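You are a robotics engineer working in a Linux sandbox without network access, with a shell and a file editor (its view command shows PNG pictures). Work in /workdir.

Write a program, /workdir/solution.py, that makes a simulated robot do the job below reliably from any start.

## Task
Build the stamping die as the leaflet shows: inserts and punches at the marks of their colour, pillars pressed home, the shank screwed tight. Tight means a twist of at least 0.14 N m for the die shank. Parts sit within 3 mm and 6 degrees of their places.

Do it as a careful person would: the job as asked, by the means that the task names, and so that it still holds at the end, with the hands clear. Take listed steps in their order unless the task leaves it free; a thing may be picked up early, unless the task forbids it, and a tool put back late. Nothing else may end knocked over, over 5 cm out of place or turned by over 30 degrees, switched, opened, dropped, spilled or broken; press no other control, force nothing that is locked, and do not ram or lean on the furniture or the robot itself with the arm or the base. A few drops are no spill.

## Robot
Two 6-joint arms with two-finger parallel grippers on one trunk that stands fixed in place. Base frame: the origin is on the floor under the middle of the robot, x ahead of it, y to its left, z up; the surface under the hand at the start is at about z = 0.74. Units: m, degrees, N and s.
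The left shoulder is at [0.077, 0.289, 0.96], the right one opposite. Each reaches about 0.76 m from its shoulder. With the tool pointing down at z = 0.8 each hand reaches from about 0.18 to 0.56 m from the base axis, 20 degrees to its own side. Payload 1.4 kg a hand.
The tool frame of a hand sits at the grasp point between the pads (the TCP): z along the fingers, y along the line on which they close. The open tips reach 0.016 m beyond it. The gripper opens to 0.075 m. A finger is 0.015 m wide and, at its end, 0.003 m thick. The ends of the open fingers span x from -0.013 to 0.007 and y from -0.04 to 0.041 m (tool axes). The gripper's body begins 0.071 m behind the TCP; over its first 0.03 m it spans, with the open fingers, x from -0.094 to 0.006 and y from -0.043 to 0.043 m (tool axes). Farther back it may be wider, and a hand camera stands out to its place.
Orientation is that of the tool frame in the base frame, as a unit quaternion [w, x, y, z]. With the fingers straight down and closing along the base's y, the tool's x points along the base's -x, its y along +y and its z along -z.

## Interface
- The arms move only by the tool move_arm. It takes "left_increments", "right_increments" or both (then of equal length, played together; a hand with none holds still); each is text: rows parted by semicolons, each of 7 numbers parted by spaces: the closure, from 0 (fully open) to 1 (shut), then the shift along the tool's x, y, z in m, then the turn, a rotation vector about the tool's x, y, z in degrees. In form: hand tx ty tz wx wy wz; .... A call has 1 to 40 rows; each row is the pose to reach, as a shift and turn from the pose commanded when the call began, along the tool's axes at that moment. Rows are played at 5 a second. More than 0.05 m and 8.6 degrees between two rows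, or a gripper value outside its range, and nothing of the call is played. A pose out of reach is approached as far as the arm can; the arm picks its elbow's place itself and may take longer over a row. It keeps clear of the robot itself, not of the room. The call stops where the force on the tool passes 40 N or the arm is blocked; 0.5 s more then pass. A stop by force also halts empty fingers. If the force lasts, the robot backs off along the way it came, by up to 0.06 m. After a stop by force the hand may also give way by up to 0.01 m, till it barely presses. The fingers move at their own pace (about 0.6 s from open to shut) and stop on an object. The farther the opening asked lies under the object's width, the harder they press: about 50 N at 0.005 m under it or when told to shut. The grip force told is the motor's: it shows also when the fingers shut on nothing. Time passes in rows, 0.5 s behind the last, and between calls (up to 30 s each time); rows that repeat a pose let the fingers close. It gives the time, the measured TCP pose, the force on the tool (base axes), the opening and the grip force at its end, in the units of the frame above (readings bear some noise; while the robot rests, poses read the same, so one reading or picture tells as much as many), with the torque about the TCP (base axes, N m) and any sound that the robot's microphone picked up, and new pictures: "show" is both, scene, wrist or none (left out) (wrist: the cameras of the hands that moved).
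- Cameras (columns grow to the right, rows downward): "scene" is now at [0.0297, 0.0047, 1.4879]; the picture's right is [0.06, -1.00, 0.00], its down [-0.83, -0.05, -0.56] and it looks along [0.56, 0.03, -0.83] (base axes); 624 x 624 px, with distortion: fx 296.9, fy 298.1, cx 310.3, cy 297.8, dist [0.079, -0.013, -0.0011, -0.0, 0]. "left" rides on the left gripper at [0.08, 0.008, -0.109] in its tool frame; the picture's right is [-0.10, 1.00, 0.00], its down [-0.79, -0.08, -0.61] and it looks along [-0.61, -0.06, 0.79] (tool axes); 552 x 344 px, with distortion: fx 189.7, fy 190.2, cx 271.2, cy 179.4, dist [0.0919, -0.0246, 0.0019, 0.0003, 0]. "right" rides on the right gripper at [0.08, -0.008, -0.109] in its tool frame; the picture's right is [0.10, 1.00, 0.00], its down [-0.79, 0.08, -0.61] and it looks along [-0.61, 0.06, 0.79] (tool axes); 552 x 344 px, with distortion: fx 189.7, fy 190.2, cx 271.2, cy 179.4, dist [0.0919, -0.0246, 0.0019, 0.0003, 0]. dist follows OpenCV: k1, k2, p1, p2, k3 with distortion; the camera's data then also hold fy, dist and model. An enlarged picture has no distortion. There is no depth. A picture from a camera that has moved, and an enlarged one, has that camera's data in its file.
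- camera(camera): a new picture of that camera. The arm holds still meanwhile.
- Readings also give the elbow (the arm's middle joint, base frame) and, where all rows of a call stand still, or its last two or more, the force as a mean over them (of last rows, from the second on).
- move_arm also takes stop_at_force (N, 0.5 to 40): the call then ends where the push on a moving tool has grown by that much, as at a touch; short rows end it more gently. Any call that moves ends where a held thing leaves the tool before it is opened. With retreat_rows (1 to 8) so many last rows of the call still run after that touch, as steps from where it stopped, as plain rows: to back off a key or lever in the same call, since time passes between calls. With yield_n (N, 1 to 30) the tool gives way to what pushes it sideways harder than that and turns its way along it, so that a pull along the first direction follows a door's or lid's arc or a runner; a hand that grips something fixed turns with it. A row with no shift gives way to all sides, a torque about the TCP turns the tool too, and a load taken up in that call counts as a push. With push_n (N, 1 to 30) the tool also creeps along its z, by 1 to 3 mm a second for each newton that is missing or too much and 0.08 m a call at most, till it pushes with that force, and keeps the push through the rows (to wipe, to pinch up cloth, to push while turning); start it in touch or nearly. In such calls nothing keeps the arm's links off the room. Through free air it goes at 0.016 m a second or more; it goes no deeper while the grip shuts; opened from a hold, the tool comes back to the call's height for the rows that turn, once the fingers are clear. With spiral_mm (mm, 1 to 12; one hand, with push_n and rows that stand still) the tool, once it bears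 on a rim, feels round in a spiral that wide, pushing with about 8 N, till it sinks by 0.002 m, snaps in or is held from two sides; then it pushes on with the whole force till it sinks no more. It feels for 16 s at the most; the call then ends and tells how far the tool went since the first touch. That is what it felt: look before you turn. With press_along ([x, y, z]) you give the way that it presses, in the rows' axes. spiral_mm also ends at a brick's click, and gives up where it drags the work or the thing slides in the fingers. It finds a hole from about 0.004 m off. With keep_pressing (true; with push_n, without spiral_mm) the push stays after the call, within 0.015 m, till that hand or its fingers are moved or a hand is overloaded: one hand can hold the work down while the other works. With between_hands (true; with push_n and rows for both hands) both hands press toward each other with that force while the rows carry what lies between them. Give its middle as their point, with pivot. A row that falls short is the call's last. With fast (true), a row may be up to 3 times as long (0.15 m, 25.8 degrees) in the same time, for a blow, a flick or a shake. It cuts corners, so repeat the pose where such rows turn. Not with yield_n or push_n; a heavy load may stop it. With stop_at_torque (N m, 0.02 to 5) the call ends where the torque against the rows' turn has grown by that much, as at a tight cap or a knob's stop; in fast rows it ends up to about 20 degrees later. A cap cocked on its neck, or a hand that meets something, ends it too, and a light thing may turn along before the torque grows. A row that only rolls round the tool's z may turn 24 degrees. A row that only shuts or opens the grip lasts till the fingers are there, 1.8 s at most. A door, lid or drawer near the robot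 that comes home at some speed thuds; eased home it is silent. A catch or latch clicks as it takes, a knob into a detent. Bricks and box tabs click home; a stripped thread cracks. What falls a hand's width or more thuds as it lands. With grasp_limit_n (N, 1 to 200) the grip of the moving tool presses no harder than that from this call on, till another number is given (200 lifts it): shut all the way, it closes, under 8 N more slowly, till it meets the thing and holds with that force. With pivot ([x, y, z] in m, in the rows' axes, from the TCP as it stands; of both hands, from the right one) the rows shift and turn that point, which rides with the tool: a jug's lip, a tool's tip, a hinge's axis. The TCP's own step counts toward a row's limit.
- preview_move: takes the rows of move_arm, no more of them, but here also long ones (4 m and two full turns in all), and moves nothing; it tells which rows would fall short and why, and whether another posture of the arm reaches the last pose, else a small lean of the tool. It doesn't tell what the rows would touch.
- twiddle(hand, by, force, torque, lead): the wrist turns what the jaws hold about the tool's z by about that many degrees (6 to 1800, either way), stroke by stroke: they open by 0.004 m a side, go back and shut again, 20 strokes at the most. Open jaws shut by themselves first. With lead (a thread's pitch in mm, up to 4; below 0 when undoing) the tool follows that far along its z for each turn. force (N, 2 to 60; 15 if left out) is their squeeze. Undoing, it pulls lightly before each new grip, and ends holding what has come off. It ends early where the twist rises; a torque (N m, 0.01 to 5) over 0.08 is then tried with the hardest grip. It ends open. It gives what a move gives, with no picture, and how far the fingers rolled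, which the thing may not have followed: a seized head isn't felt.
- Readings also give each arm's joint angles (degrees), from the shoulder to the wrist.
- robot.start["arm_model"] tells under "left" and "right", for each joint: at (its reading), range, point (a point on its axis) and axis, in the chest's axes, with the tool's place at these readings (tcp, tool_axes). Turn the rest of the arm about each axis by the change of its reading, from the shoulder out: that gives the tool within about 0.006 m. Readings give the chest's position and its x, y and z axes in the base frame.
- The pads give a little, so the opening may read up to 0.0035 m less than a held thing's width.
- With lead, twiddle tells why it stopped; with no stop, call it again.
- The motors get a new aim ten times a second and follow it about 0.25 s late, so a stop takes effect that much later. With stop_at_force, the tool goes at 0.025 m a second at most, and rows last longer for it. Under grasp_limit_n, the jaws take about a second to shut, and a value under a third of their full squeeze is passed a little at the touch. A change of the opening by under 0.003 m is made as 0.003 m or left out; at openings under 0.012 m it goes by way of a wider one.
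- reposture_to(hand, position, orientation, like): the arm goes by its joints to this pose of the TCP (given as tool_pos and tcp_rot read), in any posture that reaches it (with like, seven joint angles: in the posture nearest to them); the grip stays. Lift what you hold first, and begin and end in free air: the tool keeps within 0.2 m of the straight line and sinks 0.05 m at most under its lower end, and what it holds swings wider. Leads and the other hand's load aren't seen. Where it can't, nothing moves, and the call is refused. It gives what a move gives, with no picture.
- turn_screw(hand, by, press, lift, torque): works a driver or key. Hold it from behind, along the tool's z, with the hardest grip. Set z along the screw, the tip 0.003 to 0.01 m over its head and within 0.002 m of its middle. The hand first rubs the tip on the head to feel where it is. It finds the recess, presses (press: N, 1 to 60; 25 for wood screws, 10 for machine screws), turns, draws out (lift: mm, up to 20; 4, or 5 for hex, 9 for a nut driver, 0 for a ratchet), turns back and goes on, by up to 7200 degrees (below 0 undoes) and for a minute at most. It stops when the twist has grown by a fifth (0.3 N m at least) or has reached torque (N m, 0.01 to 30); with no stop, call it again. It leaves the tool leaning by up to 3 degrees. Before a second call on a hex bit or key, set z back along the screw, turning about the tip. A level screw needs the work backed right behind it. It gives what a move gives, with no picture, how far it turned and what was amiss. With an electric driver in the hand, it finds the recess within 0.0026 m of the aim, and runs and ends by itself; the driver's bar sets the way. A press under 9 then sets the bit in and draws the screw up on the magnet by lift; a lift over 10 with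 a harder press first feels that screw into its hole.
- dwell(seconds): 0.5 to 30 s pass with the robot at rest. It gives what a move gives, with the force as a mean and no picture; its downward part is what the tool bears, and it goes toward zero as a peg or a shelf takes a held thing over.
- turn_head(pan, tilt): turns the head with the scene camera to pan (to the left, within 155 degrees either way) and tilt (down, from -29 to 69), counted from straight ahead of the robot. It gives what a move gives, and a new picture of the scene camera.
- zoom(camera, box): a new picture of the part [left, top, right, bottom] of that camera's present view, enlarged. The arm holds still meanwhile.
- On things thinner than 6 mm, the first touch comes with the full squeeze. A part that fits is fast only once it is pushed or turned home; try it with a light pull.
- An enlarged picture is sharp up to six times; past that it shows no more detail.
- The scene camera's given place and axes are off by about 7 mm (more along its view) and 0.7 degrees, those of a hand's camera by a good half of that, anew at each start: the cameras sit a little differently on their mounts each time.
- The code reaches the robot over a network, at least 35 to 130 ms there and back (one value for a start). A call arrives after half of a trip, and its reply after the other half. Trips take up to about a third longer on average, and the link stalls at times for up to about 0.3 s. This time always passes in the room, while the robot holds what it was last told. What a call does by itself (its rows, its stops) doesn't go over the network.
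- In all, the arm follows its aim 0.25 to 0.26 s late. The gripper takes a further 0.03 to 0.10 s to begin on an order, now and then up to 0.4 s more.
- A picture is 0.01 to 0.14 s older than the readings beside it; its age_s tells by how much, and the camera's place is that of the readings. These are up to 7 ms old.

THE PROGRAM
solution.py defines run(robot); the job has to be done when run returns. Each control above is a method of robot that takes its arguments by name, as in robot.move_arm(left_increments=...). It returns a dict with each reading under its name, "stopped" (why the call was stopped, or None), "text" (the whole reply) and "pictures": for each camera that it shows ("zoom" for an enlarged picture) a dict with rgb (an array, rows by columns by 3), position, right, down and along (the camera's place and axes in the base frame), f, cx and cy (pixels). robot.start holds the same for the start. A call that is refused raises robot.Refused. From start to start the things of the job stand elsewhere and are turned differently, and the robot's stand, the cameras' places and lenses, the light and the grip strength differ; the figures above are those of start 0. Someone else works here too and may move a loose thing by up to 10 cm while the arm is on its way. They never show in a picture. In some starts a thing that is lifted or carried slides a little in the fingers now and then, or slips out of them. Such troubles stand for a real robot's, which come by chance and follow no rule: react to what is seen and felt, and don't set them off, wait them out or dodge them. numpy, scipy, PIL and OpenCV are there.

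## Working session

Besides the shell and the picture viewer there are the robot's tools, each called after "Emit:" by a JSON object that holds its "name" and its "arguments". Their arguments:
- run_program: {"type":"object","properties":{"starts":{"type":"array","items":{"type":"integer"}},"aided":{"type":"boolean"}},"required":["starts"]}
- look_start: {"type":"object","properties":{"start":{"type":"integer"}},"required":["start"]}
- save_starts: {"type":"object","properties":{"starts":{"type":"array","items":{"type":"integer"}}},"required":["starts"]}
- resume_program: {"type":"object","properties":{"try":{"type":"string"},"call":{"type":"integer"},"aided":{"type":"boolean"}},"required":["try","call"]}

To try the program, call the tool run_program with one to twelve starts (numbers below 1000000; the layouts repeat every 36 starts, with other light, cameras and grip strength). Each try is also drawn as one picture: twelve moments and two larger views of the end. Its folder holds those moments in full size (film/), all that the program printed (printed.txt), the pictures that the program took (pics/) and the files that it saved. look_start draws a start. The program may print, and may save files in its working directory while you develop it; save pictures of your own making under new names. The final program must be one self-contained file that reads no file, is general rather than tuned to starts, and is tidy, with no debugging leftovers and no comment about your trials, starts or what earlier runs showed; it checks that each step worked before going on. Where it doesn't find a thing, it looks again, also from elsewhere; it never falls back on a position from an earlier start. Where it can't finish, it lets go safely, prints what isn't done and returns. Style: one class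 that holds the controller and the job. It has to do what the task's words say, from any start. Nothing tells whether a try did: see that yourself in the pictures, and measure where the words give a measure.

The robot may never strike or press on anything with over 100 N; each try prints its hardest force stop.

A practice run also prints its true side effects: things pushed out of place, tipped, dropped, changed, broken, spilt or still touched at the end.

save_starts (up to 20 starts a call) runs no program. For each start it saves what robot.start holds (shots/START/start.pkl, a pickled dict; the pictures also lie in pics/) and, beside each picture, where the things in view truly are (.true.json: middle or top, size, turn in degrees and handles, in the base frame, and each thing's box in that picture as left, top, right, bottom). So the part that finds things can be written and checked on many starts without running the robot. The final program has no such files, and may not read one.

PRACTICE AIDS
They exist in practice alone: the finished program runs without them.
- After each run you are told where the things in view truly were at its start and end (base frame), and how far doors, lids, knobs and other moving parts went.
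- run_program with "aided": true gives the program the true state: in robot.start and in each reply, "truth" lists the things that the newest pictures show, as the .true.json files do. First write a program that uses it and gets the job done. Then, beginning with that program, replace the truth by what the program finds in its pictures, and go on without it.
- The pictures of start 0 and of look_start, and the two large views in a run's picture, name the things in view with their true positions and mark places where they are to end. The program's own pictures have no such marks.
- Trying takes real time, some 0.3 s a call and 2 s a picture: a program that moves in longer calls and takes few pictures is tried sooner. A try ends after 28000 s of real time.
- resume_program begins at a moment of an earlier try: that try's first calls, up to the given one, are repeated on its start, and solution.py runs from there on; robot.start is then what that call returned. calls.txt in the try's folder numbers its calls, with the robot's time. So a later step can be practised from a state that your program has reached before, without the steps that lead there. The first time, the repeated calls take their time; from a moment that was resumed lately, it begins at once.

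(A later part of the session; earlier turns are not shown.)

```bash
cd /workdir; for s in 3 4 5; do echo == $s; dev/tt 032_start$s | sed -n '/STEP fit_part 17/,$p' | grep -v "travel\|lean" | cut -c1-170 | head -13; done; echo; cat runs/032_start*/trace.txt | grep DIAG | sed 's/.*press //; s/True//; s/  */ /g' | sort | awk '{print}' | cut -c1-100 | grep -v "spring\|bush\|pillar"
```

```text
== 3
[516 t939 f367] == STEP fit_part 17 True fail 0
[516 t939 f367] plan top plate left cost 0.11 tilt 5 open 74
[520 t954 f370] find_closely top plate [-1. -1.5 0. 0. -0.3 -0.2] [(0.83), (0.83), (0.83)]
[524 t960 f370] grasp top plate w 55.6
[529 t974 f372] see_grip [ 0.2 0.1 -0.8 0.1 0.3 -0.2] s0.82 [ 0.2 0.1 -0.8 0.1 0.3 -0.2] s0.82
[529 t974 f373] see_die [-2.1 -3.2 -0.1 -0.2 -0.1 -0.5] s0.75
[536 t987 f373] glide [ 1.1 -1.3 15.8] C 145.7
[537 t989 f373] glide [ 2. -0.4 13. ] C 161.7
[541 t996 f373] glide [ 2.3 -2.9 18.5] C 148.4
[542 t997 f373] glide [ 2. -0.7 17.5] C 169.0
[546 t1004 f373] glide [ 1.6 -2.3 17.9] C 147.8
[547 t1006 f373] glide [ 2.4 -1.4 15.3] C 166.1
[551 t1012 f373] glide [ 1.9 -2.9 17.1] C 147.0
== 4
[646 t1188 f517] == STEP fit_part 17 True fail 0
[646 t1188 f517] plan top plate left cost 1.08 tilt 35 open 74
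[646 t1188 f517] plan top plate left cost 1.08 tilt 35 open 74
[646 t1188 f517] plan top plate left cost 0.02 tilt 0 open 74
[646 t1188 f517] plan top plate left cost 1.06 tilt 35 open 74
[651 t1205 f521] find_closely top plate [-3.7 1. 2. -0. 0.6 -0.3] [(0.78), (0.78), (0.78), (0.78)]
[656 t1213 f521] grasp top plate w 55.7
[660 t1221 f523] see_grip [ 0.3 0.1 -1.9 -0.1 0. 0.2] s0.79 [ 0.3 0.1 -1.9 -0.1 0. 0.2] s0.79
[661 t1224 f523] glide [-1.4 -0.2 3.4] C 17.3
[664 t1228 f523] plan top plate left cost 0.02 tilt 0 open 74
[666 t1233 f527] find_closely top plate [-0.4 0.9 0.6 -0. 0.2 -0.1] [(0.85), (0.85), (0.86), (0.85)]
[669 t1238 f527] grasp top plate w 55.9
[672 t1244 f529] see_grip [-0.3 0.1 2.8 -0. -1.9 0.1] s0.75 [-0.3 0.1 2.9 -0. -2. 0.1] s0.76
== 5
[510 t946 f414] == STEP fit_part 17 True fail 0
[510 t946 f414] plan top plate left cost 0.04 tilt 5 open 74
[516 t967 f416] find_closely top plate [-2.3 1.8 0.8 -0.1 0.3 -0.1] [(0.78), (0.78)]
[519 t972 f416] grasp top plate w 55.7
[523 t980 f418] see_grip [-1.2 0.1 -3. 0. -0.2 -0.4] s0.77 [-1.1 0.1 -3.1 0. -0.1 -0.4] s0.79
[523 t980 f419] see_die [-1.2 0.4 0. 0.1 0. 0. ] s0.77
[530 t992 f419] glide [ 4.3 -4.2 14.2] C 143.2
[531 t994 f419] glide [ 2.8 -2.9 10.4] C 156.6
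[535 t1000 f419] glide [ 3.5 -4.3 14.2] C 143.2
[536 t1001 f419] glide [ 3.6 -3.1 11.7] C 157.9
[540 t1007 f419] glide [ 3.8 -4.1 14.3] C 143.3
[541 t1008 f419] glide [ 3. -3.9 9.2] C 155.6
[545 t1014 f419] glide [ 3. -5.1 14.1] C 143.0

blue insert '' 4.0 DIAG right [ 0.7 -0.2 1.2] rot [ 0.1 -0.2 -0. ] 0.75
blue insert '' 4.0 DIAG right [-0. 0.3 1.3] rot [0.7 0.2 0. ] 0.73
blue insert '' 4.0 DIAG right [-0.3 -0.2 0.1] rot [ 0.3 -0.9 -0. ] 0.75
blue insert '' 4.0 DIAG right [-0.3 -0.6 -0.3] rot [0.4 0.2 0.1] 0.74
blue insert '' 4.0 DIAG right [1. 0.4 1.2] rot [-0.5 0.2 -0.1] 0.74
blue punch '' 4.0 DIAG right [-1.7 -0.7 -0.1] rot [-0.1 0.9 -0. ] 0.66
blue punch '' 4.0 DIAG right [-1.8 -0.3 -0.3] rot [-0.3 -0.5 0.3] 0.66
blue punch '' 4.0 DIAG right [-2.1 -0.6 -0.8] rot [-0. -0. 0.2] 0.64
grey insert '' 4.0 DIAG left [ 1.2 -0.3 1.7] rot [-0. -0.1 0.2] 0.74
grey insert '' 4.0 DIAG left [0.7 0.1 1.2] rot [-0.3 -0.3 -0.2] 0.75
grey insert '' 4.0 DIAG right [ 1.3 -0.4 1.6] rot [-0.4 0. 0.2] 0.75
grey insert '' 4.0 DIAG right [0.1 0.1 0.7] rot [ 0.3 -0. 0.3] 0.71
grey insert '' 4.0 DIAG right [1.8 0.2 1.4] rot [-0.1 -0.2 -0.1] 0.77
grey punch '' 4.0 DIAG right [-0.1 -0.2 0.3] rot [-0.1 0.5 0. ] 0.67
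grey punch '' 4.0 DIAG right [-1.2 -1.8 -1.3] rot [-0.4 0.3 -0.1] 0.67
grey punch '' 4.0 DIAG right [-2. -0.3 -1. ] rot [-0.2 -0.8 0.4] 0.69
guide '' 4.0 DIAG left [-0.2 0.2 -0.4] rot [ 0.2 0.3 -0.1] 0.71
guide '' 4.0 DIAG left [-0.5 0.1 -0.9] rot [-0.1 -0. -0. ] 0.7
guide '' 4.0 DIAG left [-0.5 0.2 -0.1] rot [ 0.2 -0.6 -0.1] 0.74
guide '' 4.0 DIAG left [-0.6 -0.2 -0.9] rot [ 0.5 0.2 -0.4] 0.68
guide '' 4.0 DIAG left [-0.6 -0.2 -1.7] rot [-0.1 -0.3 0.2] 0.72
guide '' 4.0 DIAG left [-0.9 0.1 -1.6] rot [-0.1 0.5 -0.2] 0.76
guide '' 4.0 DIAG left [-0.9 0.2 -0.1] rot [-0.3 -0.5 0.1] 0.69
guide '' 4.0 DIAG left [-1.2 0.4 -1.2] rot [-0.4 -0.5 -0.1] 0.7
guide '' 4.0 DIAG left [-2.5 0.6 -2.3] rot [-0.3 -0.5 -0.2] 0.69
holder '' 4.0 DIAG left [-0.4 0.1 0.2] rot [-0.1 -0.5 -0.3] 0.65
holder '' 4.0 DIAG left [0.4 0.4 0.6] rot [ 0.2 -0.4 -0. ] 0.72
holder '' 4.0 DIAG left [0.5 0.5 0.1] rot [ 0.5 -0.6 -0.2] 0.63
red insert '' 4.0 DIAG right [ 0.2 -0.2 1.1] rot [ 0.3 -0.1 0.3] 0.68
red insert '' 4.0 DIAG right [-0.3 0.1 0.3] rot [0.2 0. 0.2] 0.84
red insert '' 4.0 DIAG right [-0.8 -0. 1.3] rot [-0.1 -0.3 0.3] 0.78
red insert '' 4.0 DIAG right [-1. -0.2 1.4] rot [0.2 0.5 0. ] 0.84
red insert '' 4.0 DIAG right [-1.1 -0.5 -0.1] rot [0.1 0.2 0.2] 0.76
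red insert '' 4.0 DIAG right [0.7 0.1 1.5] rot [0.2 0.2 0.3] 0.83
red punch '' 4.0 DIAG right [-1.3 0.3 0.1] rot [-0.2 -0.4 -0. ] 0.61
red punch '' 4.0 DIAG right [-1.6 -1.1 0. ] rot [-0.1 0.5 0. ] 0.7
red punch '' 4.0 DIAG right [-2.1 -0.3 -0.8] rot [0.1 0.2 0.3] 0.67
stripper '' 4.0 DIAG left [ 0.3 -0. 1.6] rot [-0.2 -0.3 -0.1] 0.71
stripper '' 4.0 DIAG left [-0.1 0.1 2.8] rot [ 0.1 -0.2 0.2] 0.75
stripper '' 4.0 DIAG left [-0.2 0. 2.7] rot [-0.4 -0.5 -0.5] 0.77
stripper '' 4.0 DIAG left [0.5 0.6 0.6] rot [-0.3 0. 0. ] 0.85
yellow insert '' 4.0 DIAG left [ 0.2 -0.2 1. ] rot [-0.4 0.2 0.1] 0.79
yellow insert '' 4.0 DIAG right [-0.5 -0.3 0.3] rot [0.2 0.4 0.1] 0.77
yellow insert '' 4.0 DIAG right [0.4 0.4 0.3] rot [-0.2 0.1 0.5] 0.73
yellow insert '' 4.0 DIAG right [0.6 0.2 1.3] rot [-0. -0.2 0.1] 0.79
yellow insert '' 4.0 DIAG right [0.8 0.5 1.5] rot [0.1 0.4 0.2] 0.79
yellow punch '' 4.0 DIAG right [-0. 0.7 -0.2] rot [0.3 0.2 0. ] 0.69
yellow punch '' 4.0 DIAG right [-0.3 -0.6 0.4] rot [ 0.4 -0.4 0.5] 0.64
yellow punch '' 4.0 DIAG right [-1.2 -0.5 0.2] rot [-0. 0.5 -0.1] 0.65
```

```bash
cd /workdir; ls; wc -l src/*; cat dev/cfg.py; cat src/d_robot.py
```

```text
dev
lay.py
out
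pics
runs
shots
solution.py
src
start0
  113 src/a_geometry.py
  186 src/b_shapes.py
  228 src/c_vision.py
  323 src/d_robot.py
  239 src/e_look.py
  233 src/f_handle.py
  210 src/g_job.py
   63 src/h_run.py
 1595 total
def main(b):
    b.build()
# ---------------------------------------------------------------- the robot and the job

STIFFNESS = np.array([80.0, 80.0, 80.0, 10.0, 10.0, 10.0])  # N m for each radian
FRICTION = np.array([0.2, 0.38, 0.22, 0.2, 0.2, 0.15])  # degrees that a joint stays behind its aim
OPEN = 75.0
SLACK = 4.0  # how much wider than a part the fingers open to let go
APPROACH = 50.0  # how far above a part the hand stops to look
HOVER = 16.0  # how far over a rim a held part stops for a look
ANY_TILT = range(-35, 56, 5)
HOPS = ((0, 0), (1.7, 0), (-1.7, 0), (0, 1.3), (0, -1.3), (3.4, 0), (-3.4, 0), (2, 1.5), (2, -1.5), (-2, 1.5), (-2, -1.5))
RESTING = (3, 3, 3, 0.4, 0.4, 4)  # how far a thing on the table may be from a rough match
SCENE_SPREAD = (3, 3, 5, 0.7, 0.7, 3)
ARM_SPREAD = (3, 3, 2, 0.3, 0.6, 0.1, *[2.0] * 6, 1.5, 1.5, 1.5, 0.4, 0.4, 0.4)  # errors of base, joints and tool
BASE_LEAN = (0, 0, 0, 0, -0.9, 0)
BENCH = (124, -620), (820, 850)
GRID = 5.0
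HEADINGS = {"leaflet": range(-40, 41, 5), "rack": range(-120, -59, 5), "shoe": range(0, 360, 15), "spring": [0], "bush": [0]}
RACKED = {"pillar": 5, **{colour + " punch": 5 for colour in MARKS}, "shank": 23}  # heights of their lower ends
PLATES = ("stripper", "top plate", "holder")
LOOSE = (*PLATES, "guide", "guide", "spring", "spring", "bush", "bush", *(colour + " insert" for colour in MARKS))
ORDER = (*(colour + " insert" for colour in MARKS), "guide", "guide", "pillar", "pillar", "stripper", "spring", "spring",
         "bush", "bush", "holder", *(colour + " punch" for colour in MARKS), "top plate", "shank")


def handling(width, height, depth, seat=0, rims=(), round_=False, weight=0.0, push=4.0, tilts=range(-10, 26, 5), skews=(0,)):
    """How a kind of part is gripped and fitted.

    The fingers close on its width and reach down from its top by depth. It rests at the height seat
    above the bench, and on its way down it has to pass rims at the given heights.
    """
    return Record(width=width, height=height, depth=depth, seat=seat, rims=rims, weight=weight, push=push, tilts=tilts,
                  skews=skews, rise=max(rims, default=0) - seat + HOVER, turns=np.arange(0, 360, 15 if round_ else 180))


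HANDLING = {
    "shoe": handling(32, 24, 10),
    "guide": handling(10, 28, 7, 8, (24,), weight=2),
    "pillar": handling(14, 116, 34, 8, (24,), True, 1.4, 18),
    "stripper": handling(56, 10, 8.5, 36, (124,), weight=6.8),
    "spring": handling(26, 32, 15, 46, (124,), True, 0.4, 2),
    "bush": handling(21, 22, 12, 78, (124,), True, 0.4, 2),
    "holder": handling(56, 10, 8.5, 82, (124, 100), weight=6.4),
    "top plate": handling(56, 14, 11, 104, (124,), weight=9.8),
    "shank": handling(27.5, 48, 33, 107, (118,), True, 1.3, tilts=[0]),
    **{colour + " insert": handling(25, 25, 8, 8, (24,), weight=1, skews=(0, 90)) for colour in MARKS},
    **{colour + " punch": handling(19, 67, 10, 37, (92, 46), weight=0.7) for colour in MARKS},
}


def read_pose(position, matrix):
    left, _, right = np.linalg.svd(matrix)
    pose = at(*1000 * np.asarray(position))
    pose[:3, :3] = left @ right
    return pose


def camera_pose(picture):
    return read_pose(picture["position"], np.transpose([picture["right"], picture["down"], picture["along"]]))


def make_view(rgb, pose, focal, centre, **more):
    smooth = cv2.GaussianBlur(rgb.astype(np.float32), (0, 0), 0.7)
    return Record(rgb=rgb, smooth=smooth, colours=colour_maps(smooth), edges=edge_maps(smooth),
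                  pose=pose, focal=focal, centre=np.asarray(centre), **more)


def body(part):
    return SHAPES[part.kind], part.pose


def corners_of(bodies):
    return np.vstack([carry(pose, piece.corners) for shape, pose in bodies for piece in shape.solids])


def upright(pose):
    """A frame at the same place and heading whose z is vertical."""
    return at(*pose[:3, 3], yaw=heading(pose))


def grounded(pose, view):
    """The pose slid along the line of sight until it stands flat on the table."""
    sight = pose[:3, 3] - view.pose[:3, 3]
    return at(*(pose[:3, 3] + sight * (TABLE - pose[2, 3]) / sight[2]), yaw=heading(pose))


class Part:
    """A thing on the bench; its state is fixed, loose, racked, stuck short of its seat, or fitted."""

    def __init__(self, kind, pose=None, state="loose"):
        self.kind, self.pose, self.state, self.seat = kind, pose, state, np.eye(4)

    def draw(self):
        """How far it has to go straight up to come free."""
        return {"racked": 45, "stuck": HANDLING[self.kind].rise}.get(self.state, 12)


class Trouble(Exception):
    """A step did not work."""


def grips(kind, tilt, skew=0):
    """The tool's poses in a part's frame, one for each turn that leaves the part the same."""
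    how, lean = HANDLING[kind], np.radians(tilt)
    pads = how.height - how.depth + how.depth / 2 * np.cos(lean) + 6.4 * abs(np.sin(lean))
    return at(z=pads) @ pointing(how.turns + skew, tilt) @ at(z=how.depth / 2 - FINGER[0, 0])


def strain(joints):
    """How awkward a posture is; infinite where the arm cannot take it."""
    margins = np.nan_to_num(np.minimum(joints - JOINT_LOW, JOINT_HIGH - joints), nan=-99)
    cost = (np.clip(1 - margins / [20, 15, 30, 15, 30, 15], 0, 1) ** 2).sum(-1) * 2 + (joints[..., 5] / 250) ** 2
    return np.where(margins.min(-1) > 2, cost, np.inf)


def eased(count):
    """Shares of a way, with a gentle start and end."""
    share = np.arange(1, count + 1) / count
    return share - 0.6 * np.sin(2 * np.pi * share) / (2 * np.pi)


class DieBuilder:
    """Finds the parts, learns the errors of arms and cameras, and builds the die step by step."""

    def __init__(self, robot):
        self.robot = robot
        self.reading = robot.start
        self.lenses = {name: {key: value for key, value in picture.items() if key != "rgb"} | {"size": picture["rgb"].shape[1::-1]}
                       for name, picture in robot.start["pictures"].items()}
        self.scene_error = np.eye(4)
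        self.scene_pose = camera_pose(self.lenses["scene"])
        self.arms = {}
        for hand in SHOULDERS:
            mount = inv(self.read_tool(hand)) @ camera_pose(self.lenses[hand])
            self.arms[hand] = Record(mount=mount, eye=mount, base=np.eye(4), offsets=np.zeros(6), tip=np.eye(4),
                                     aim=self.joints(hand), lag=np.zeros(6), trim=np.zeros(6), force=np.zeros(3),
                                     lost=False, opening=OPEN, held=None)
        self.parts = [Part("leaflet", state="fixed"), Part("rack", state="fixed"), *(Part(kind) for kind in ("shoe", *LOOSE))]
        self.rack, self.shoe = self.parts[1:3]
        self.sightings = []
        self.stations = {}
        self.mat = None
        self.heard = ""
        self.failures = 0
        self.random = np.random.default_rng(0)

    # ---- where the hands are

    def read_tool(self, hand):
        matrix = Rotation.from_quat(np.roll(self.reading[hand + "_tcp_rot"], -1)).as_matrix()
        return read_pose(self.reading[hand + "_tool_pos"], matrix)

    def joints(self, hand):
        return inverse(hand, self.read_tool(hand))

    def tool(self, hand, joints=None):
        """The true pose of the tool at these joint readings, by default the present ones."""
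        arm = self.arms[hand]
        return arm.base @ forward(hand, (self.joints(hand) if joints is None else joints) + arm.offsets) @ arm.tip

    def joints_for(self, hand, pose):
        arm = self.arms[hand]
        return inverse(hand, inv(arm.base) @ pose @ inv(arm.tip)) - arm.offsets

    def width(self, hand):
        return 1000 * self.reading[hand + "_opening"]

    # ---- moving

    def play(self, hand, aims, **options):
        """Sends joint aims as rows."""
        arm = self.arms[hand]
        for first in range(0, len(aims), 24):
            chunk = np.asarray(aims[first:first + 24])
            steps = vector_of(inv(forward(hand, arm.aim)) @ forward(hand, chunk)) * [1e-3, 1e-3, 1e-3, 1, 1, 1]
            text = ";".join(" ".join(f"{value:.6f}" for value in (1 - arm.opening / OPEN, *step)) for step in steps)
            self.reading = self.robot.move_arm(**{hand + "_increments": text}, **options)
            arm.aim = chunk[-1]
            self.heard += self.reading.get("heard") or ""
            if self.reading["stopped"] or "out of reach" in self.reading["text"]:
                arm.aim, arm.force, arm.lost = self.joints(hand), np.zeros(3), True
                raise Trouble(self.reading["stopped"] or "a move fell short")

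    def regain(self, hand):
        """Makes the arm's aim known again after a call that ended early or moved the arm by itself."""
        arm, pose = self.arms[hand], self.read_tool(hand)
        try:
            self.reading = self.robot.reposture_to(hand=hand, position=list(pose[:3, 3] / 1000), orientation=list(
                np.roll(Rotation.from_matrix(pose[:3, :3]).as_quat(), 1)))
        except self.robot.Refused:
            return
        arm.aim, arm.lost = inverse(hand, pose), False

    def give(self, hand, joints, force):
        """How far the joints give while the tool exerts this force."""
        torque = (jacobian(hand, joints)[..., :3] * np.asarray(force)[..., None, :]).sum(-1) / 1000
        return np.degrees(torque / STIFFNESS)

    def follow(self, hand, path, force=None, free=True):
        """Takes the joints along a path, allowing for friction and for the force that the tool is to exert."""
        arm = self.arms[hand]
        force = arm.force if force is None else np.asarray(force, float)
        place, lags = self.joints(hand), []
        for joints in path:
            moving = np.abs(joints - place) > 0.1
            arm.lag = np.where(moving, np.sign(joints - place) * FRICTION, arm.lag)
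            place = np.where(moving, joints, place)
            lags.append(arm.lag + arm.trim)
        forces = np.linspace(arm.force, force, len(path) + 1)[1:]
        arm.force = force
        self.play(hand, self.limited(hand, path + self.give(hand, path, forces) + lags))
        if free and self.tool(hand)[2, 3] < self.tool(hand, path[-1])[2, 3] + 3.5:
            arm.trim = np.clip(arm.trim + 0.35 * (path[-1] - self.joints(hand)), -1.5, 1.5)

    def limited(self, hand, aims):
        """The aims, with more put in wherever a step would be too long for one row."""
        aims = np.vstack([self.arms[hand].aim, aims])
        poses = forward(hand, aims)
        steps = vector_of(inv(poses[:-1]) @ poses[1:])
        counts = np.maximum(norm(steps[:, :3], axis=1) / 45, norm(steps[:, 3:], axis=1) / 6.5).astype(int) + 1
        return np.vstack([np.linspace(a, b, count + 1)[1:] for a, b, count in zip(aims, aims[1:], counts)])

    def line(self, hand, start, goal, pace):
        """Joints along a straight way of the tool, at so many mm a row."""
        way = vector_of(inv(start) @ goal)
        count = int(max(norm(way[:3]), 6 * norm(way[3:])) / pace) + 2
        return self.joints_for(hand, start @ motion(eased(count)[:, None] * way))

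    def glide(self, hand, goal, pace=8.0, force=None, free=True):
        path = self.line(hand, self.tool(hand), goal, pace)
        if slack(path).min() < -4:
            raise Trouble("a straight move leaves the arm's reach")
        self.follow(hand, path, force, free)

    def miss(self, hand, goal, point=(0, 0, 0)):
        """How far a point that rides with the tool is from where the goal would have it."""
        return (carry(self.tool(hand), [point]) - carry(goal, [point]))[0]

    def set_opening(self, hand, opening):
        arm = self.arms[hand]
        arm.opening = float(np.clip(opening, 0, OPEN))
        self.play(hand, [arm.aim])

    # ---- keeping clear

    def obstacles(self, *leave_out):
        """The bodies of all things whose place is known, but for those in the hands."""
        leave_out += tuple(arm.held for arm in self.arms.values())
        return [body(part) for part in self.parts if part.pose is not None and part not in leave_out]

    def hand_skin(self, hand, opening=None):
        arm = self.arms[hand]
        points = [PALM_SKIN, skin(fingers(self.width(hand) if opening is None else opening), 5)]
        if arm.held and opening is None:
            points.append(carry(arm.grip, skin(SHAPES[arm.held.kind], 7)))
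        return np.vstack(points)

    def routes(self, hand, start, goal):
        """Joint paths from start to goal, from the direct one to ones that draw up and in at both ends."""
        def drawn(joints, rise):
            pose = self.tool(hand, joints)
            inward = unit((SHOULDERS[hand] - pose[:3, 3]) * [1, 1, 0])
            options = self.joints_for(hand, at(*(rise * UP + np.arange(0, 200, 20)[:, None] * inward).T) @ pose)
            return options[np.argmax(slack(options) > 3)] if (slack(options) > 3).any() else joints

        low = min(self.tool(hand, joints)[2, 3] for joints in (start, goal))
        for height in (None, low + 40, low + 80, 915, 955, 1000, 1050):
            stops = [start, goal]
            if height:
                stops[1:1] = [drawn(joints, max(height - self.tool(hand, joints)[2, 3], 0)) for joints in stops]
            lengths = np.cumsum([0] + [np.abs((b - a) * [1, 1, 0.8, 0.6, 0.6, 0.6]).max() + 1e-3 for a, b in zip(stops, stops[1:])])
            way = eased(int(lengths[-1] / 2.6) + 2) * lengths[-1]
            yield np.transpose([np.interp(way, lengths, column) for column in np.transpose(stops)])

    def room(self, hand, joints, points, obstacles, floor=TABLE):
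        """The least gap that the hand's points and the forearm keep at these joints."""
        arm = self.arms[hand]
        chain = arm.base @ np.array(frames(hand, np.atleast_2d(joints) + arm.offsets))
        cloud = carry(chain[-1] @ arm.tip, points)
        forearm = carry(chain[2], np.linspace([-60, 0, 60], LINKS[3], 8))
        return min(clearance(cloud, obstacles), clearance(forearm, obstacles, 65) - 40,
                   clearance(carry(forward(hand, joints), HULL), [TRUNK]),
                   cloud[..., 2].min() - floor, cloud[:, :len(PALM_SKIN), 2].min() - TABLE)

    def travel(self, hand, goal):
        """Goes to a pose through free air."""
        start, end = self.joints(hand), self.joints_for(hand, goal)
        if slack(end) < -2:
            raise Trouble("a pose is out of reach")
        points, obstacles = self.hand_skin(hand), self.obstacles()
        wanted = min(18, 0.8 * self.room(hand, np.array([start, end]), points, obstacles))
        best, widest = None, -np.inf
        for path in self.routes(hand, start, end):
            room = self.room(hand, path, points, obstacles)
            if room > widest:
                best, widest = path, room
            if room >= wanted:
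                break
        if widest < min(wanted, 2):
            raise Trouble("there is no free way to a pose")
        self.follow(hand, best)

    def withdraw(self, hand):
        """Draws the hand straight up until it is clear of everything, as far as the arm reaches."""
        points, obstacles = self.hand_skin(hand), self.obstacles()
        poses = at(z=np.arange(20, 150, 10)) @ self.tool(hand)
        goal = None
        for pose, joints in zip(poses, self.joints_for(hand, poses)):
            if slack(joints) < 0:
                break
            goal = pose
            if self.room(hand, joints, points, obstacles) > 14:
                break
        if goal is not None:
            self.glide(hand, goal, free=False)

    def use(self, working):
        """Takes the other hands out of the way and out of the scene camera's view."""
        for hand, shoulder in SHOULDERS.items():
            side = np.sign(shoulder[1])
            goal = at(130, side * 590, 1000) @ pointing(side * 50, 0)
            if hand != working and norm(self.miss(hand, goal)) > 50:
                self.travel(hand, goal)
```

```bash
cd /workdir; cat src/f_handle.py
```

```text
    # ---- planning grips

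    def handiest(self, hand, stops, opening, obstacles, needed):
        """Of several series of tool poses the easiest that keeps clear: its cost and its index."""
        joints = self.joints_for(hand, stops)
        costs = strain(joints).max(1) + self.failures * self.random.random(len(stops))  # a new try goes another way
        points, best = self.hand_skin(hand, opening), (np.inf, None)
        for index in np.argsort(costs):
            if costs[index] >= best[0]:
                break
            room = self.room(hand, joints[index], points, obstacles, TABLE - 12)
            if room > needed:
                best = min(best, (costs[index] + max(1 - room / (4 * needed), 0), index), key=lambda option: option[0])
        return best

    def plan(self, part, target, rise, tilts, skews=(0,), *leave_out):
        """The easiest way to take a part to a target that is approached from rise above it, or None."""
        how, obstacles, plans = HANDLING[part.kind], self.obstacles(part, *leave_out), []
        for hand, tilt, skew in itertools.product(self.arms, tilts, skews):
            poses = grips(part.kind, tilt, skew)
            takes, leaves = part.pose @ poses, target @ poses
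            takes = at(z=np.linspace(0, max(APPROACH, part.draw()), 4)) @ takes[:, None]
            leaves = at(z=np.linspace(0, rise, 3)) @ leaves[:, None]
            bound = sum(strain(self.joints_for(hand, stops)).max(1).min() for stops in (takes, leaves))
            plans.append(Record(hand=hand, takes=takes, leaves=leaves, poses=poses, cost=(tilt / 35) ** 2, bound=bound))
        best = None
        for plan in sorted(plans, key=lambda plan: plan.cost + plan.bound):
            if plan.cost + plan.bound >= (best.cost if best else np.inf):
                break
            cost, leave = self.handiest(plan.hand, plan.leaves, how.width, obstacles, 0.5)
            for margin in (9, 5):
                plan.opening = min(how.width + 2 * margin, OPEN)
                more, take = self.handiest(plan.hand, plan.takes, plan.opening, obstacles, 2.5)
                if take is not None:
                    break
            plan.cost += cost + more + (9 - margin) / 4
            if plan.cost < (best.cost if best else np.inf):
                best, plan.grip = plan, plan.poses[take]
                plan.turn = at(yaw=how.turns[leave] - how.turns[take])
        return best

    # ---- taking hold

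    def find_closely(self, hand, part):
        """The part's pose as the hand's camera sees it, or None if it is not about where it was."""
        view = self.look(hand, corners_of([body(part)]), 18)
        if part.state != "loose":
            fit = align(view, [body(part)], self.obstacles(part) + view.own, part.pose @ at(z=HANDLING[part.kind].height),
                        (3.5, 3.5, 1.5, 0.5, 0.5, 1))
            return fit.move @ part.pose if fit.support > 0.35 else None
        fit = self.spot(view, part, 22)
        if fit and len(HANDLING[part.kind].turns) > 2:
            return fit.pose @ at(yaw=heading(part.pose) - heading(fit.pose))
        return fit and fit.pose

    def settle(self, hand, goal, within, point=(0, 0, 0)):
        """Repeats a move until a point of the tool is that near its goal, sideways."""
        for _ in range(3):
            miss = self.miss(hand, goal, point)
            if norm(miss * [1, 1, 0.5]) < within:
                break
            self.glide(hand, goal)

    def holds(self, hand, part):
        return -5.5 < self.width(hand) - HANDLING[part.kind].width < 3

    def grasp(self, part, plan):
        """Closes the fingers on the part."""
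        hand, arm, how = plan.hand, self.arms[plan.hand], HANDLING[part.kind]
        self.use(hand)
        arm.opening = OPEN
        self.travel(hand, at(z=APPROACH) @ part.pose @ plan.grip)
        seen = self.find_closely(hand, part)
        if seen is None or np.abs(vector_of(inv(part.pose) @ seen)).max() > 10:
            if part.state == "loose" and part is not self.shoe:
                part.pose = seen
            raise Trouble(f"the {part.kind} is not where it was")
        part.pose = seen
        goal = seen @ plan.grip
        arm.opening = plan.opening
        self.glide(hand, at(z=how.depth + 6) @ goal, 10)
        self.glide(hand, goal, 6)
        self.settle(hand, goal, 1.3)
        off = vector_of(inv(goal) @ self.tool(hand)) * [1, 0, 1, 0, 1, 0]
        self.set_opening(hand, 0)
        if not self.holds(hand, part):
            raise Trouble(f"the fingers missed the {part.kind}")
        arm.held, arm.grip, self.heard = part, inv(plan.grip @ motion(off)), ""

    def lift(self, hand):
        part = self.arms[hand].held
        self.glide(hand, at(z=part.draw()) @ self.tool(hand), 6, HANDLING[part.kind].weight * UP)

    def see_grip(self, hand, view):
        """Measures how the held part sits between the fingers."""
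        arm, tool = self.arms[hand], self.tool(hand, view.source)
        steady, slid = (align(view, [(SHAPES[arm.held.kind], tool @ arm.grip)], view.own, tool @ at(z=10), spread)
                        for spread in ((2, 0.7, 2, 0.5, 1.5, 0.5), (5, 0.7, 5, 0.5, 8, 0.5)))
        fit = slid if slid.support > steady.support + 0.06 else steady
        if fit.support < 0.35:
            raise Trouble(f"the {arm.held.kind} is not seen in the fingers")
        arm.grip = inv(tool) @ fit.move @ tool @ arm.grip

    def release(self, hand, rise):
        """Lets go of the part where it is and draws the hand up."""
        arm = self.arms[hand]
        self.lean(hand, np.zeros(3))
        part, pose = arm.held, self.tool(hand)
        part.pose, arm.held = pose @ arm.grip, None
        self.set_opening(hand, HANDLING[part.kind].width + SLACK)
        self.glide(hand, at(z=rise) @ pose, 9)

    def lean(self, hand, force):
        """Changes the force on what the tool touches, staying where it is."""
        rows = int(norm(force - self.arms[hand].force) / 3) + 1
        self.follow(hand, np.tile(self.joints(hand), (rows, 1)), force, False)

    # ---- moving things about the bench

    def free_places(self, part, reserved):
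        """Poses where the part would stand clear of everything, handy ones first."""
        hand = min(self.arms, key=lambda hand: norm(part.pose[:3, 3] - SHOULDERS[hand]))
        spots = np.stack(np.meshgrid(*[np.arange(low, high, 20) for low, high in zip(*BENCH)]), -1).reshape(-1, 2)
        reach = spots - SHOULDERS[hand][:2]
        costs = np.abs(norm(reach, axis=1) - 400) + 0.25 * (norm(spots - part.pose[:2, 3], axis=1))
        points, obstacles = skin(SHAPES[part.kind], 10), self.obstacles(part) + reserved
        for index in np.argsort(costs)[:900]:
            for turn in (0, 45, -45):
                pose = at(*spots[index], TABLE, yaw=np.degrees(np.arctan2(*reach[index, ::-1])) + turn)
                cloud = carry(pose, points)
                if self.inland(cloud) > 20 and clearance(cloud, obstacles, 35) >= 28:
                    yield pose
                    break

    def slide_out(self, part):
        """Draws a plate that lies too near the trunk outward, with the fingertips pressed on its middle."""
        points, obstacles = skin(SHAPES[part.kind], 10), self.obstacles(part)
        shifts = at(np.arange(6, 46, 3.0))
        gaps = [clearance(carry(shift @ part.pose, points), obstacles) for shift in shifts]
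        shift = shifts[np.argmax(np.r_[gaps[1:], 0] < 4)]
        hand = min(self.arms, key=lambda hand: norm(part.pose[:3, 3] - SHOULDERS[hand]))
        turns = np.array(list(itertools.product(range(-30, 31, 10), range(-30, 1, 5))))
        touches = at(*part.pose[:2, 3], TABLE + HANDLING[part.kind].height) @ pointing(*turns.T) @ at(z=-FINGER[0, 0])
        _, best = self.handiest(hand, np.stack([touches, at(z=20) @ touches, shift @ touches], 1), 0, obstacles, 2.5)
        if best is None:
            raise Trouble(f"the {part.kind} cannot be reached")
        self.use(hand)
        self.arms[hand].opening = 0
        self.travel(hand, at(z=20) @ touches[best])
        self.glide(hand, at(z=-3) @ touches[best], 5, free=False)
        self.lean(hand, -20 * UP)
        self.glide(hand, shift @ self.tool(hand), 3, (8, 0, -20), False)
        self.lean(hand, np.zeros(3))
        self.glide(hand, at(z=30) @ self.tool(hand))
        part.pose = shift @ part.pose
        self.review()

    def set_aside(self, part, reserved=(), suits=lambda pose: True):
        """Stands a part on a free place of the bench."""
        def way_to(target):
            return self.plan(part, target, 25, ANY_TILT, HANDLING[part.kind].skews)

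        if part.kind in PLATES and not way_to(part.pose):
            self.slide_out(part)
        if part.pose is None or not way_to(part.pose):
            raise Trouble(f"the {part.kind} cannot be reached")
        for target in itertools.islice(self.free_places(part, list(reserved)), 60):
            plan = suits(target) and way_to(target)
            if plan:
                break
        else:
            raise Trouble(f"there is no place to set the {part.kind} down")
        hand, arm = plan.hand, self.arms[plan.hand]
        self.grasp(part, plan)
        self.lift(hand)
        self.travel(hand, at(z=25) @ target @ plan.turn @ inv(arm.grip))
        self.see_grip(hand, self.look(hand, corners_of([(SHAPES[part.kind], self.tool(hand) @ arm.grip)]), 8))
        self.set_down(hand, target @ plan.turn)

    def set_down(self, hand, target):
        """Lowers the held part from just above the target until it stands, and lets go."""
        arm = self.arms[hand]
        part = arm.held
        self.glide(hand, at(z=-3) @ target @ inv(arm.grip), 5, -1.0 * UP, False)
        self.release(hand, max(HANDLING[part.kind].depth + 10, 25))
        part.pose = at(*part.pose[:2, 3], target[2, 3], yaw=heading(part.pose))

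    def shoe_way(self):
        """Where both hands reach the shoe well, with the ground swept on the way and what stands on it."""
        start = self.shoe.pose
        spots = np.vstack([start[:2, 3], list(itertools.product(range(260, 420, 10), range(-130, 130, 10)))])
        left, right = (norm(spots - shoulder[:2], axis=1) for shoulder in SHOULDERS.values())
        costs = sum(np.maximum(excess, 0) ** 2 for excess in ((right - 415) / 15, (left - 440) / 30, (295 - spots[:, 0]) / 20))
        costs += norm(spots - start[:2, 3], axis=1) / 150 + 0.5 * (np.arange(len(spots)) > 0)
        foot = carry(start, outline(196, 92, 0))
        others = {part: carry(part.pose, skin(SHAPES[part.kind], 10)) for part in self.parts
                  if part is not self.shoe and part.pose is not None}
        best = Record(cost=np.inf)
        for index in np.argsort(costs):
            if costs[index] >= best.cost:
                break
            target = at(*(spots[index] - start[:2, 3])) @ start
            end = carry(target, outline(196, 92, 0))
            swept = solid(np.vstack([ring + z * UP for ring in (foot, end) for z in (0, 150)])), at()
            berth = block(196, 92, 0, 0, 150), target
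            blocking = [part for part, cloud in others.items() if clearance(cloud, [swept], 14) < 14
                        or clearance(cloud, [berth], 60) < (22 if part.state == "loose" else 55)]
            cost = costs[index] + 1.2 * len(blocking)
            if cost < best.cost and all(part.state == "loose" for part in blocking) and self.inland(end) > 5:
                best = Record(cost=cost, target=target, blocking=blocking, swept=swept)
        if best.cost == np.inf:
            raise Trouble("there is no room for the shoe within reach")
        return best

    def bring_shoe(self):
        """Slides the shoe, which is too heavy to lift, to where both hands reach it."""
        way = self.shoe_way()
        shift = (way.target - self.shoe.pose)[:3, 3]
        if norm(shift) < 8:
            return
        for part in way.blocking:
            self.set_aside(part, [way.swept])
        plan = self.plan(self.shoe, way.target, 25, range(-10, 26, 5))
        if plan is None:
            raise Trouble("the shoe is out of reach")
        hand, plan.opening = plan.hand, 2 * SLOTS[1] - 3.5
        self.grasp(self.shoe, plan)
        start, drag = self.tool(hand), 5 * unit(shift) + 6 * UP
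        self.lean(hand, drag)
        self.glide(hand, at(*shift) @ start, 7, free=False)
        self.release(hand, 40)
        self.review()
```

```bash
cd /workdir; cat src/g_job.py src/h_run.py
```

```text
    # ---- fitting parts to the die

    def assembly(self):
        return [self.shoe] + [part for part in self.parts if part.state == "fitted"]

    def place_die(self, pose):
        level = at(*pose[:2, 3], TABLE, yaw=heading(pose))
        for part in self.assembly():
            part.pose = level @ part.seat

    def see_die(self, view, others, leave_out=None):
        """The shoe's pose as the view shows it, from a match of the shoe and all that is on it."""
        bodies = [body(part) for part in self.assembly() if part is not leave_out]
        fit = align(view, bodies, others + view.own, self.shoe.pose @ at(z=40), (2.5, 2.5, 2.5, 0.6, 0.6, 0.5))
        if fit.support < 0.35:
            raise Trouble("the die is not seen where it was")
        seen = fit.move @ self.shoe.pose
        self.place_die(seen)
        return seen

    def look_at_die(self, hand, part_body):
        return self.look(hand, np.vstack([corners_of([part_body]), carry(self.shoe.pose, outline(170, 80, 0, 24))]), 4)

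    def sight_seat(self, hand, seat):
        """Holds the part over its seat, a plate beside it, and looks at both; gives the tool's pose at the seat."""
        arm = self.arms[hand]
        shape, how = SHAPES[arm.held.kind], HANDLING[arm.held.kind]
        sides = np.array([-72, 72] if arm.held.kind in PLATES else [0])
        poses = at(z=how.rise) @ self.shoe.pose @ seat @ at(y=sides) @ inv(arm.grip)
        self.travel(hand, poses[strain(self.joints_for(hand, poses)).argmin()])
        view = self.look_at_die(hand, (shape, self.tool(hand) @ arm.grip))
        self.see_grip(hand, view)
        return self.see_die(view, [(shape, self.tool(hand, view.source) @ arm.grip)]) @ seat @ inv(arm.grip)

    def enter(self, hand, goal, height):
        """Takes the held part past a rim that it meets at that height above its goal.

        While the part lands on the rim, it hops to places round about. Gives the goal that led in, or None.
        """
        depth, point = min(height, 11), self.arms[hand].grip[:3, 3]
        ahead = unit(goal[:3, 0] * [1, 1, 0])
        for count, (along, across) in enumerate(HOPS):
            aim = at(*(along * ahead + across * np.cross(UP, ahead))) @ goal
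            inner = aim @ self.raised(hand, height - depth)
            if count:
                above = inner @ self.raised(hand, self.miss(hand, inner, point)[2] + 3)
                self.glide(hand, above, 5, free=False)
                self.settle(hand, above, 0.9, point)
            self.glide(hand, inner, 4, free=False)
            if self.miss(hand, inner, point)[2] < depth - 4:
                return aim
        return None

    def raised(self, hand, height):
        """The move of the tool that raises the held part along its own axis."""
        grip = self.arms[hand].grip
        return grip @ at(z=height) @ inv(grip)

    def lower(self, hand, goal):
        """Takes the held part down past all rims to its seat; tells if it got there."""
        arm = self.arms[hand]
        how, point = HANDLING[arm.held.kind], arm.grip[:3, 3]
        if norm(self.miss(hand, goal)[:2]) > 20:
            self.glide(hand, goal @ self.raised(hand, how.rise))
        for gap in (8, 3):
            above = goal @ self.raised(hand, how.rims[0] - how.seat + gap)
            self.glide(hand, above, 9)
        self.settle(hand, above, 0.9, point)
        for rim in how.rims:
            if rim != how.rims[0]:
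                self.glide(hand, goal @ self.raised(hand, rim - how.seat + 2), 7, free=False)
            goal = self.enter(hand, goal, rim - how.seat)
            if goal is None:
                return False
        self.glide(hand, goal, 7, free=False)
        return True

    def press(self, hand):
        """Pushes the held part onto its seat; a pillar harder and harder until it snaps in."""
        kind = self.arms[hand].held.kind
        for more in (0, 5, 10, 15):
            self.lean(hand, -(HANDLING[kind].push + more) * UP)
            if kind != "pillar" or "snap" in self.heard:
                return True
        return False

    def mount(self, part, seat, plan):
        """Carries the part to its seat and lets it go there."""
        hand, how = plan.hand, HANDLING[part.kind]
        self.grasp(part, plan)
        self.lift(hand)
        part.seat = seat @ plan.turn
        for _ in range(3):
            goal = self.sight_seat(hand, part.seat)
            if self.lower(hand, goal) and self.press(hand):
                break
            self.glide(hand, goal @ self.raised(hand, how.rise), force=how.weight * UP, free=False)
        else:
            raise Trouble(f"the {part.kind} does not go in")
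        part.state = "fitted"
        self.release(hand, min(how.rise, 45))
        part.pose = self.shoe.pose @ part.seat

    def inspect(self, hand, part):
        """How far a fitted part stands above its seat, or None if it is not seen there."""
        self.set_opening(hand, OPEN)
        view = self.look_at_die(hand, body(part))
        shoe = self.see_die(view, [body(part)], part)
        others = [(SHAPES[other.kind], shoe @ other.seat) for other in self.assembly() if other is not part]
        pose = shoe @ part.seat
        fit = align(view, [(SHAPES[part.kind], pose)], others + view.own, pose, (0.5, 0.5, 3, 0.4, 0.4, 0.4))
        return (fit.move @ pose - pose)[2, 3] if fit.support > 0.35 else None

    def seat_for(self, kind):
        """Where the next part of a kind belongs, in the shoe's frame."""
        fitted = sum(part.kind == kind for part in self.assembly())
        if kind == "guide":
            return at(0, SLOTS[fitted], HANDLING[kind].seat)
        return at(POSTS[fitted] if ORDER.count(kind) == 2 else self.stations.get(kind.split()[0], 0), 0, HANDLING[kind].seat)

    def next_part(self, kind):
        """The nearest part of a kind that is not fitted yet."""
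        spares = [part for part in self.parts if part.kind == kind and part.state != "fitted"]
        if all(part.pose is None for part in spares):
            self.seek(spares)
        spares = [part for part in spares if part.pose is not None]
        if not spares:
            raise Trouble(f"no {kind} is to be found")
        return min(spares, key=lambda part: norm(part.pose[:3, 3] - self.shoe.pose[:3, 3]))

    def fit_part(self, count):
        """Fits the part that has this many before it in the leaflet's order."""
        if len(self.assembly()) > count + 1:
            return
        kind = ORDER[count]
        how, seat, part = HANDLING[kind], self.seat_for(kind), self.next_part(kind)

        def way_from(source):
            return self.plan(source, self.shoe.pose @ seat, how.rise, how.tilts, how.skews[:1], part)

        plan = way_from(part)
        if plan is None and part.state == "loose":
            self.set_aside(part, suits=lambda pose: way_from(Part(kind, pose)))
            plan = way_from(part)
        if plan is None:
            raise Trouble(f"there is no way to take the {kind} to its seat")
        self.mount(part, seat, plan)
        gap = self.inspect(plan.hand, part)
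        if kind not in ("pillar", "shank") and gap is not None and gap > 3.2:
            part.state, part.pose = "stuck", at(z=gap) @ part.pose
            raise Trouble(f"the {kind} stands {gap:.0f} mm above its seat")

    # ---- screwing the shank

    def stroke(self, hand, shank):
        """Joints, 2 degrees apart, for the longest clockwise turn that the hand can make round the shank."""
        yaws = np.arange(0, -720, -2)
        joints = self.joints_for(hand, shank.pose @ at(z=2, yaw=yaws) @ grips("shank", 0)[0])
        limits = np.flatnonzero(slack(joints) < 6)
        longest = np.diff(limits).argmax()
        path = joints[limits[longest] + 1:limits[longest + 1]]
        if len(path) < 30:
            raise Trouble("the shank is out of reach")
        return path

    def twist(self, hand):
        return self.reading[hand + "_torque"][2]

    def turn_shank(self, hand, shank, path):
        """Grips the shank, turns it through one stroke and lets go; tells if it came tight."""
        self.follow(hand, path[1:7:2])
        idle = [self.twist(hand)]
        self.set_opening(hand, 0)
        if not self.holds(hand, shank):
            raise Trouble("the fingers missed the shank")
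        place, loads = 5, [0.0]
        while place < len(path) - 1 and max(loads[-1] - 0.18, min(loads[-4:])) < 0.22:
            step = min(9 if loads[-1] < 0.08 else 1, len(path) - 1 - place)
            place += step
            self.follow(hand, path[place:place - step:-3][::-1], -3 * UP, False)
            loads.append(self.twist(hand) - np.median(idle[-5:]))
            if loads[-1] < 0.08:
                idle.append(self.twist(hand))
        self.lean(hand, np.zeros(3))
        self.set_opening(hand, 44)
        return max(loads[-1] - 0.18, min(loads[-4:])) >= 0.22

    def tighten(self):
        """Screws the shank down stroke by stroke until the twist has risen."""
        shank = next(part for part in self.parts if part.kind == "shank")
        hand = min(self.arms, key=lambda hand: norm(shank.pose[:3, 3] - SHOULDERS[hand]))
        self.use(hand)
        path = self.stroke(hand, shank)
        self.travel(hand, at(z=40) @ self.tool(hand, path[len(path) // 6]))
        self.inspect(hand, shank)
        path = self.stroke(hand, shank)
        self.arms[hand].opening = 44
        self.glide(hand, self.tool(hand, path[len(path) // 6]))
        self.follow(hand, path[len(path) // 6::-3])
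        for _ in range(1 + 900 // len(path)):
            if self.turn_shank(hand, shank, path):
                break
            self.follow(hand, path[::-3])
        else:
            raise Trouble("the shank does not come tight")
        self.withdraw(hand)
        gap = self.inspect(hand, shank)
        if gap is not None and gap > 3.2:
            raise Trouble("the shank is not screwed down")

    # ---- the whole job

    def review(self):
        """Finds the die and all loose parts anew in the scene camera's view."""
        self.use(None)
        view = self.panorama()
        fit = align(view, [body(part) for part in self.assembly()], view.own, self.shoe.pose, SCENE_SPREAD)
        if fit.support > 0.5:
            self.place_die(grounded(fit.move @ self.shoe.pose, view))
        else:
            place = self.shoe.pose[:2, 3]
            fit = self.detect(view, "shoe", [], place - 130, place + 130, SCENE_SPREAD)
            if fit:
                self.place_die(grounded(fit.pose, view))
        self.take_stock(view)

    def free_hands(self):
        """Puts back what the hands hold and takes them out of the way."""
        for hand, arm in self.arms.items():
            if arm.lost:
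                self.regain(hand)
            part = arm.held
            if part and not self.holds(hand, part):
                arm.held, part.pose, part.state = None, None, "loose"
            elif part is self.shoe or part and (part.state == "fitted" or "snap" in self.heard):
                part.state = "loose" if part is self.shoe else "fitted"
                self.release(hand, 25)
            elif part:
                self.withdraw(hand)
                self.travel(hand, at(z=part.draw() + 8) @ part.pose @ inv(arm.grip))
                self.set_down(hand, part.pose)
            if arm.opening == 0:
                self.lean(hand, np.zeros(3))
                self.set_opening(hand, self.width(hand) + 2 * SLACK)
            if self.tool(hand)[2, 3] < TABLE + 200:
                self.withdraw(hand)
        self.use(None)

    def attempt(self, step, *arguments):
        """Does a step; after trouble it clears the hands, looks again and starts the step anew."""
        for self.failures in range(5):
            try:
                if self.failures:
                    self.free_hands()
                    if self.mat is not None:
                        self.review()
                step(*arguments)
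                return True
            except (Trouble, self.robot.Refused) as trouble:
                print(f"Trouble: {trouble}.")
        return False

    def build(self):
        steps = [("finding the parts", self.survey), ("placing the shoe", self.bring_shoe),
                 *[(kind, self.fit_part, count) for count, kind in enumerate(ORDER)], ("tightening the shank", self.tighten)]
        while steps and self.attempt(*steps[0][1:]):
            steps.pop(0)
        self.attempt(self.free_hands)
        print("Not done: " + ", ".join(step[0] for step in steps) if steps else "The die is built.")


def run(robot):
    DieBuilder(robot).build()
```

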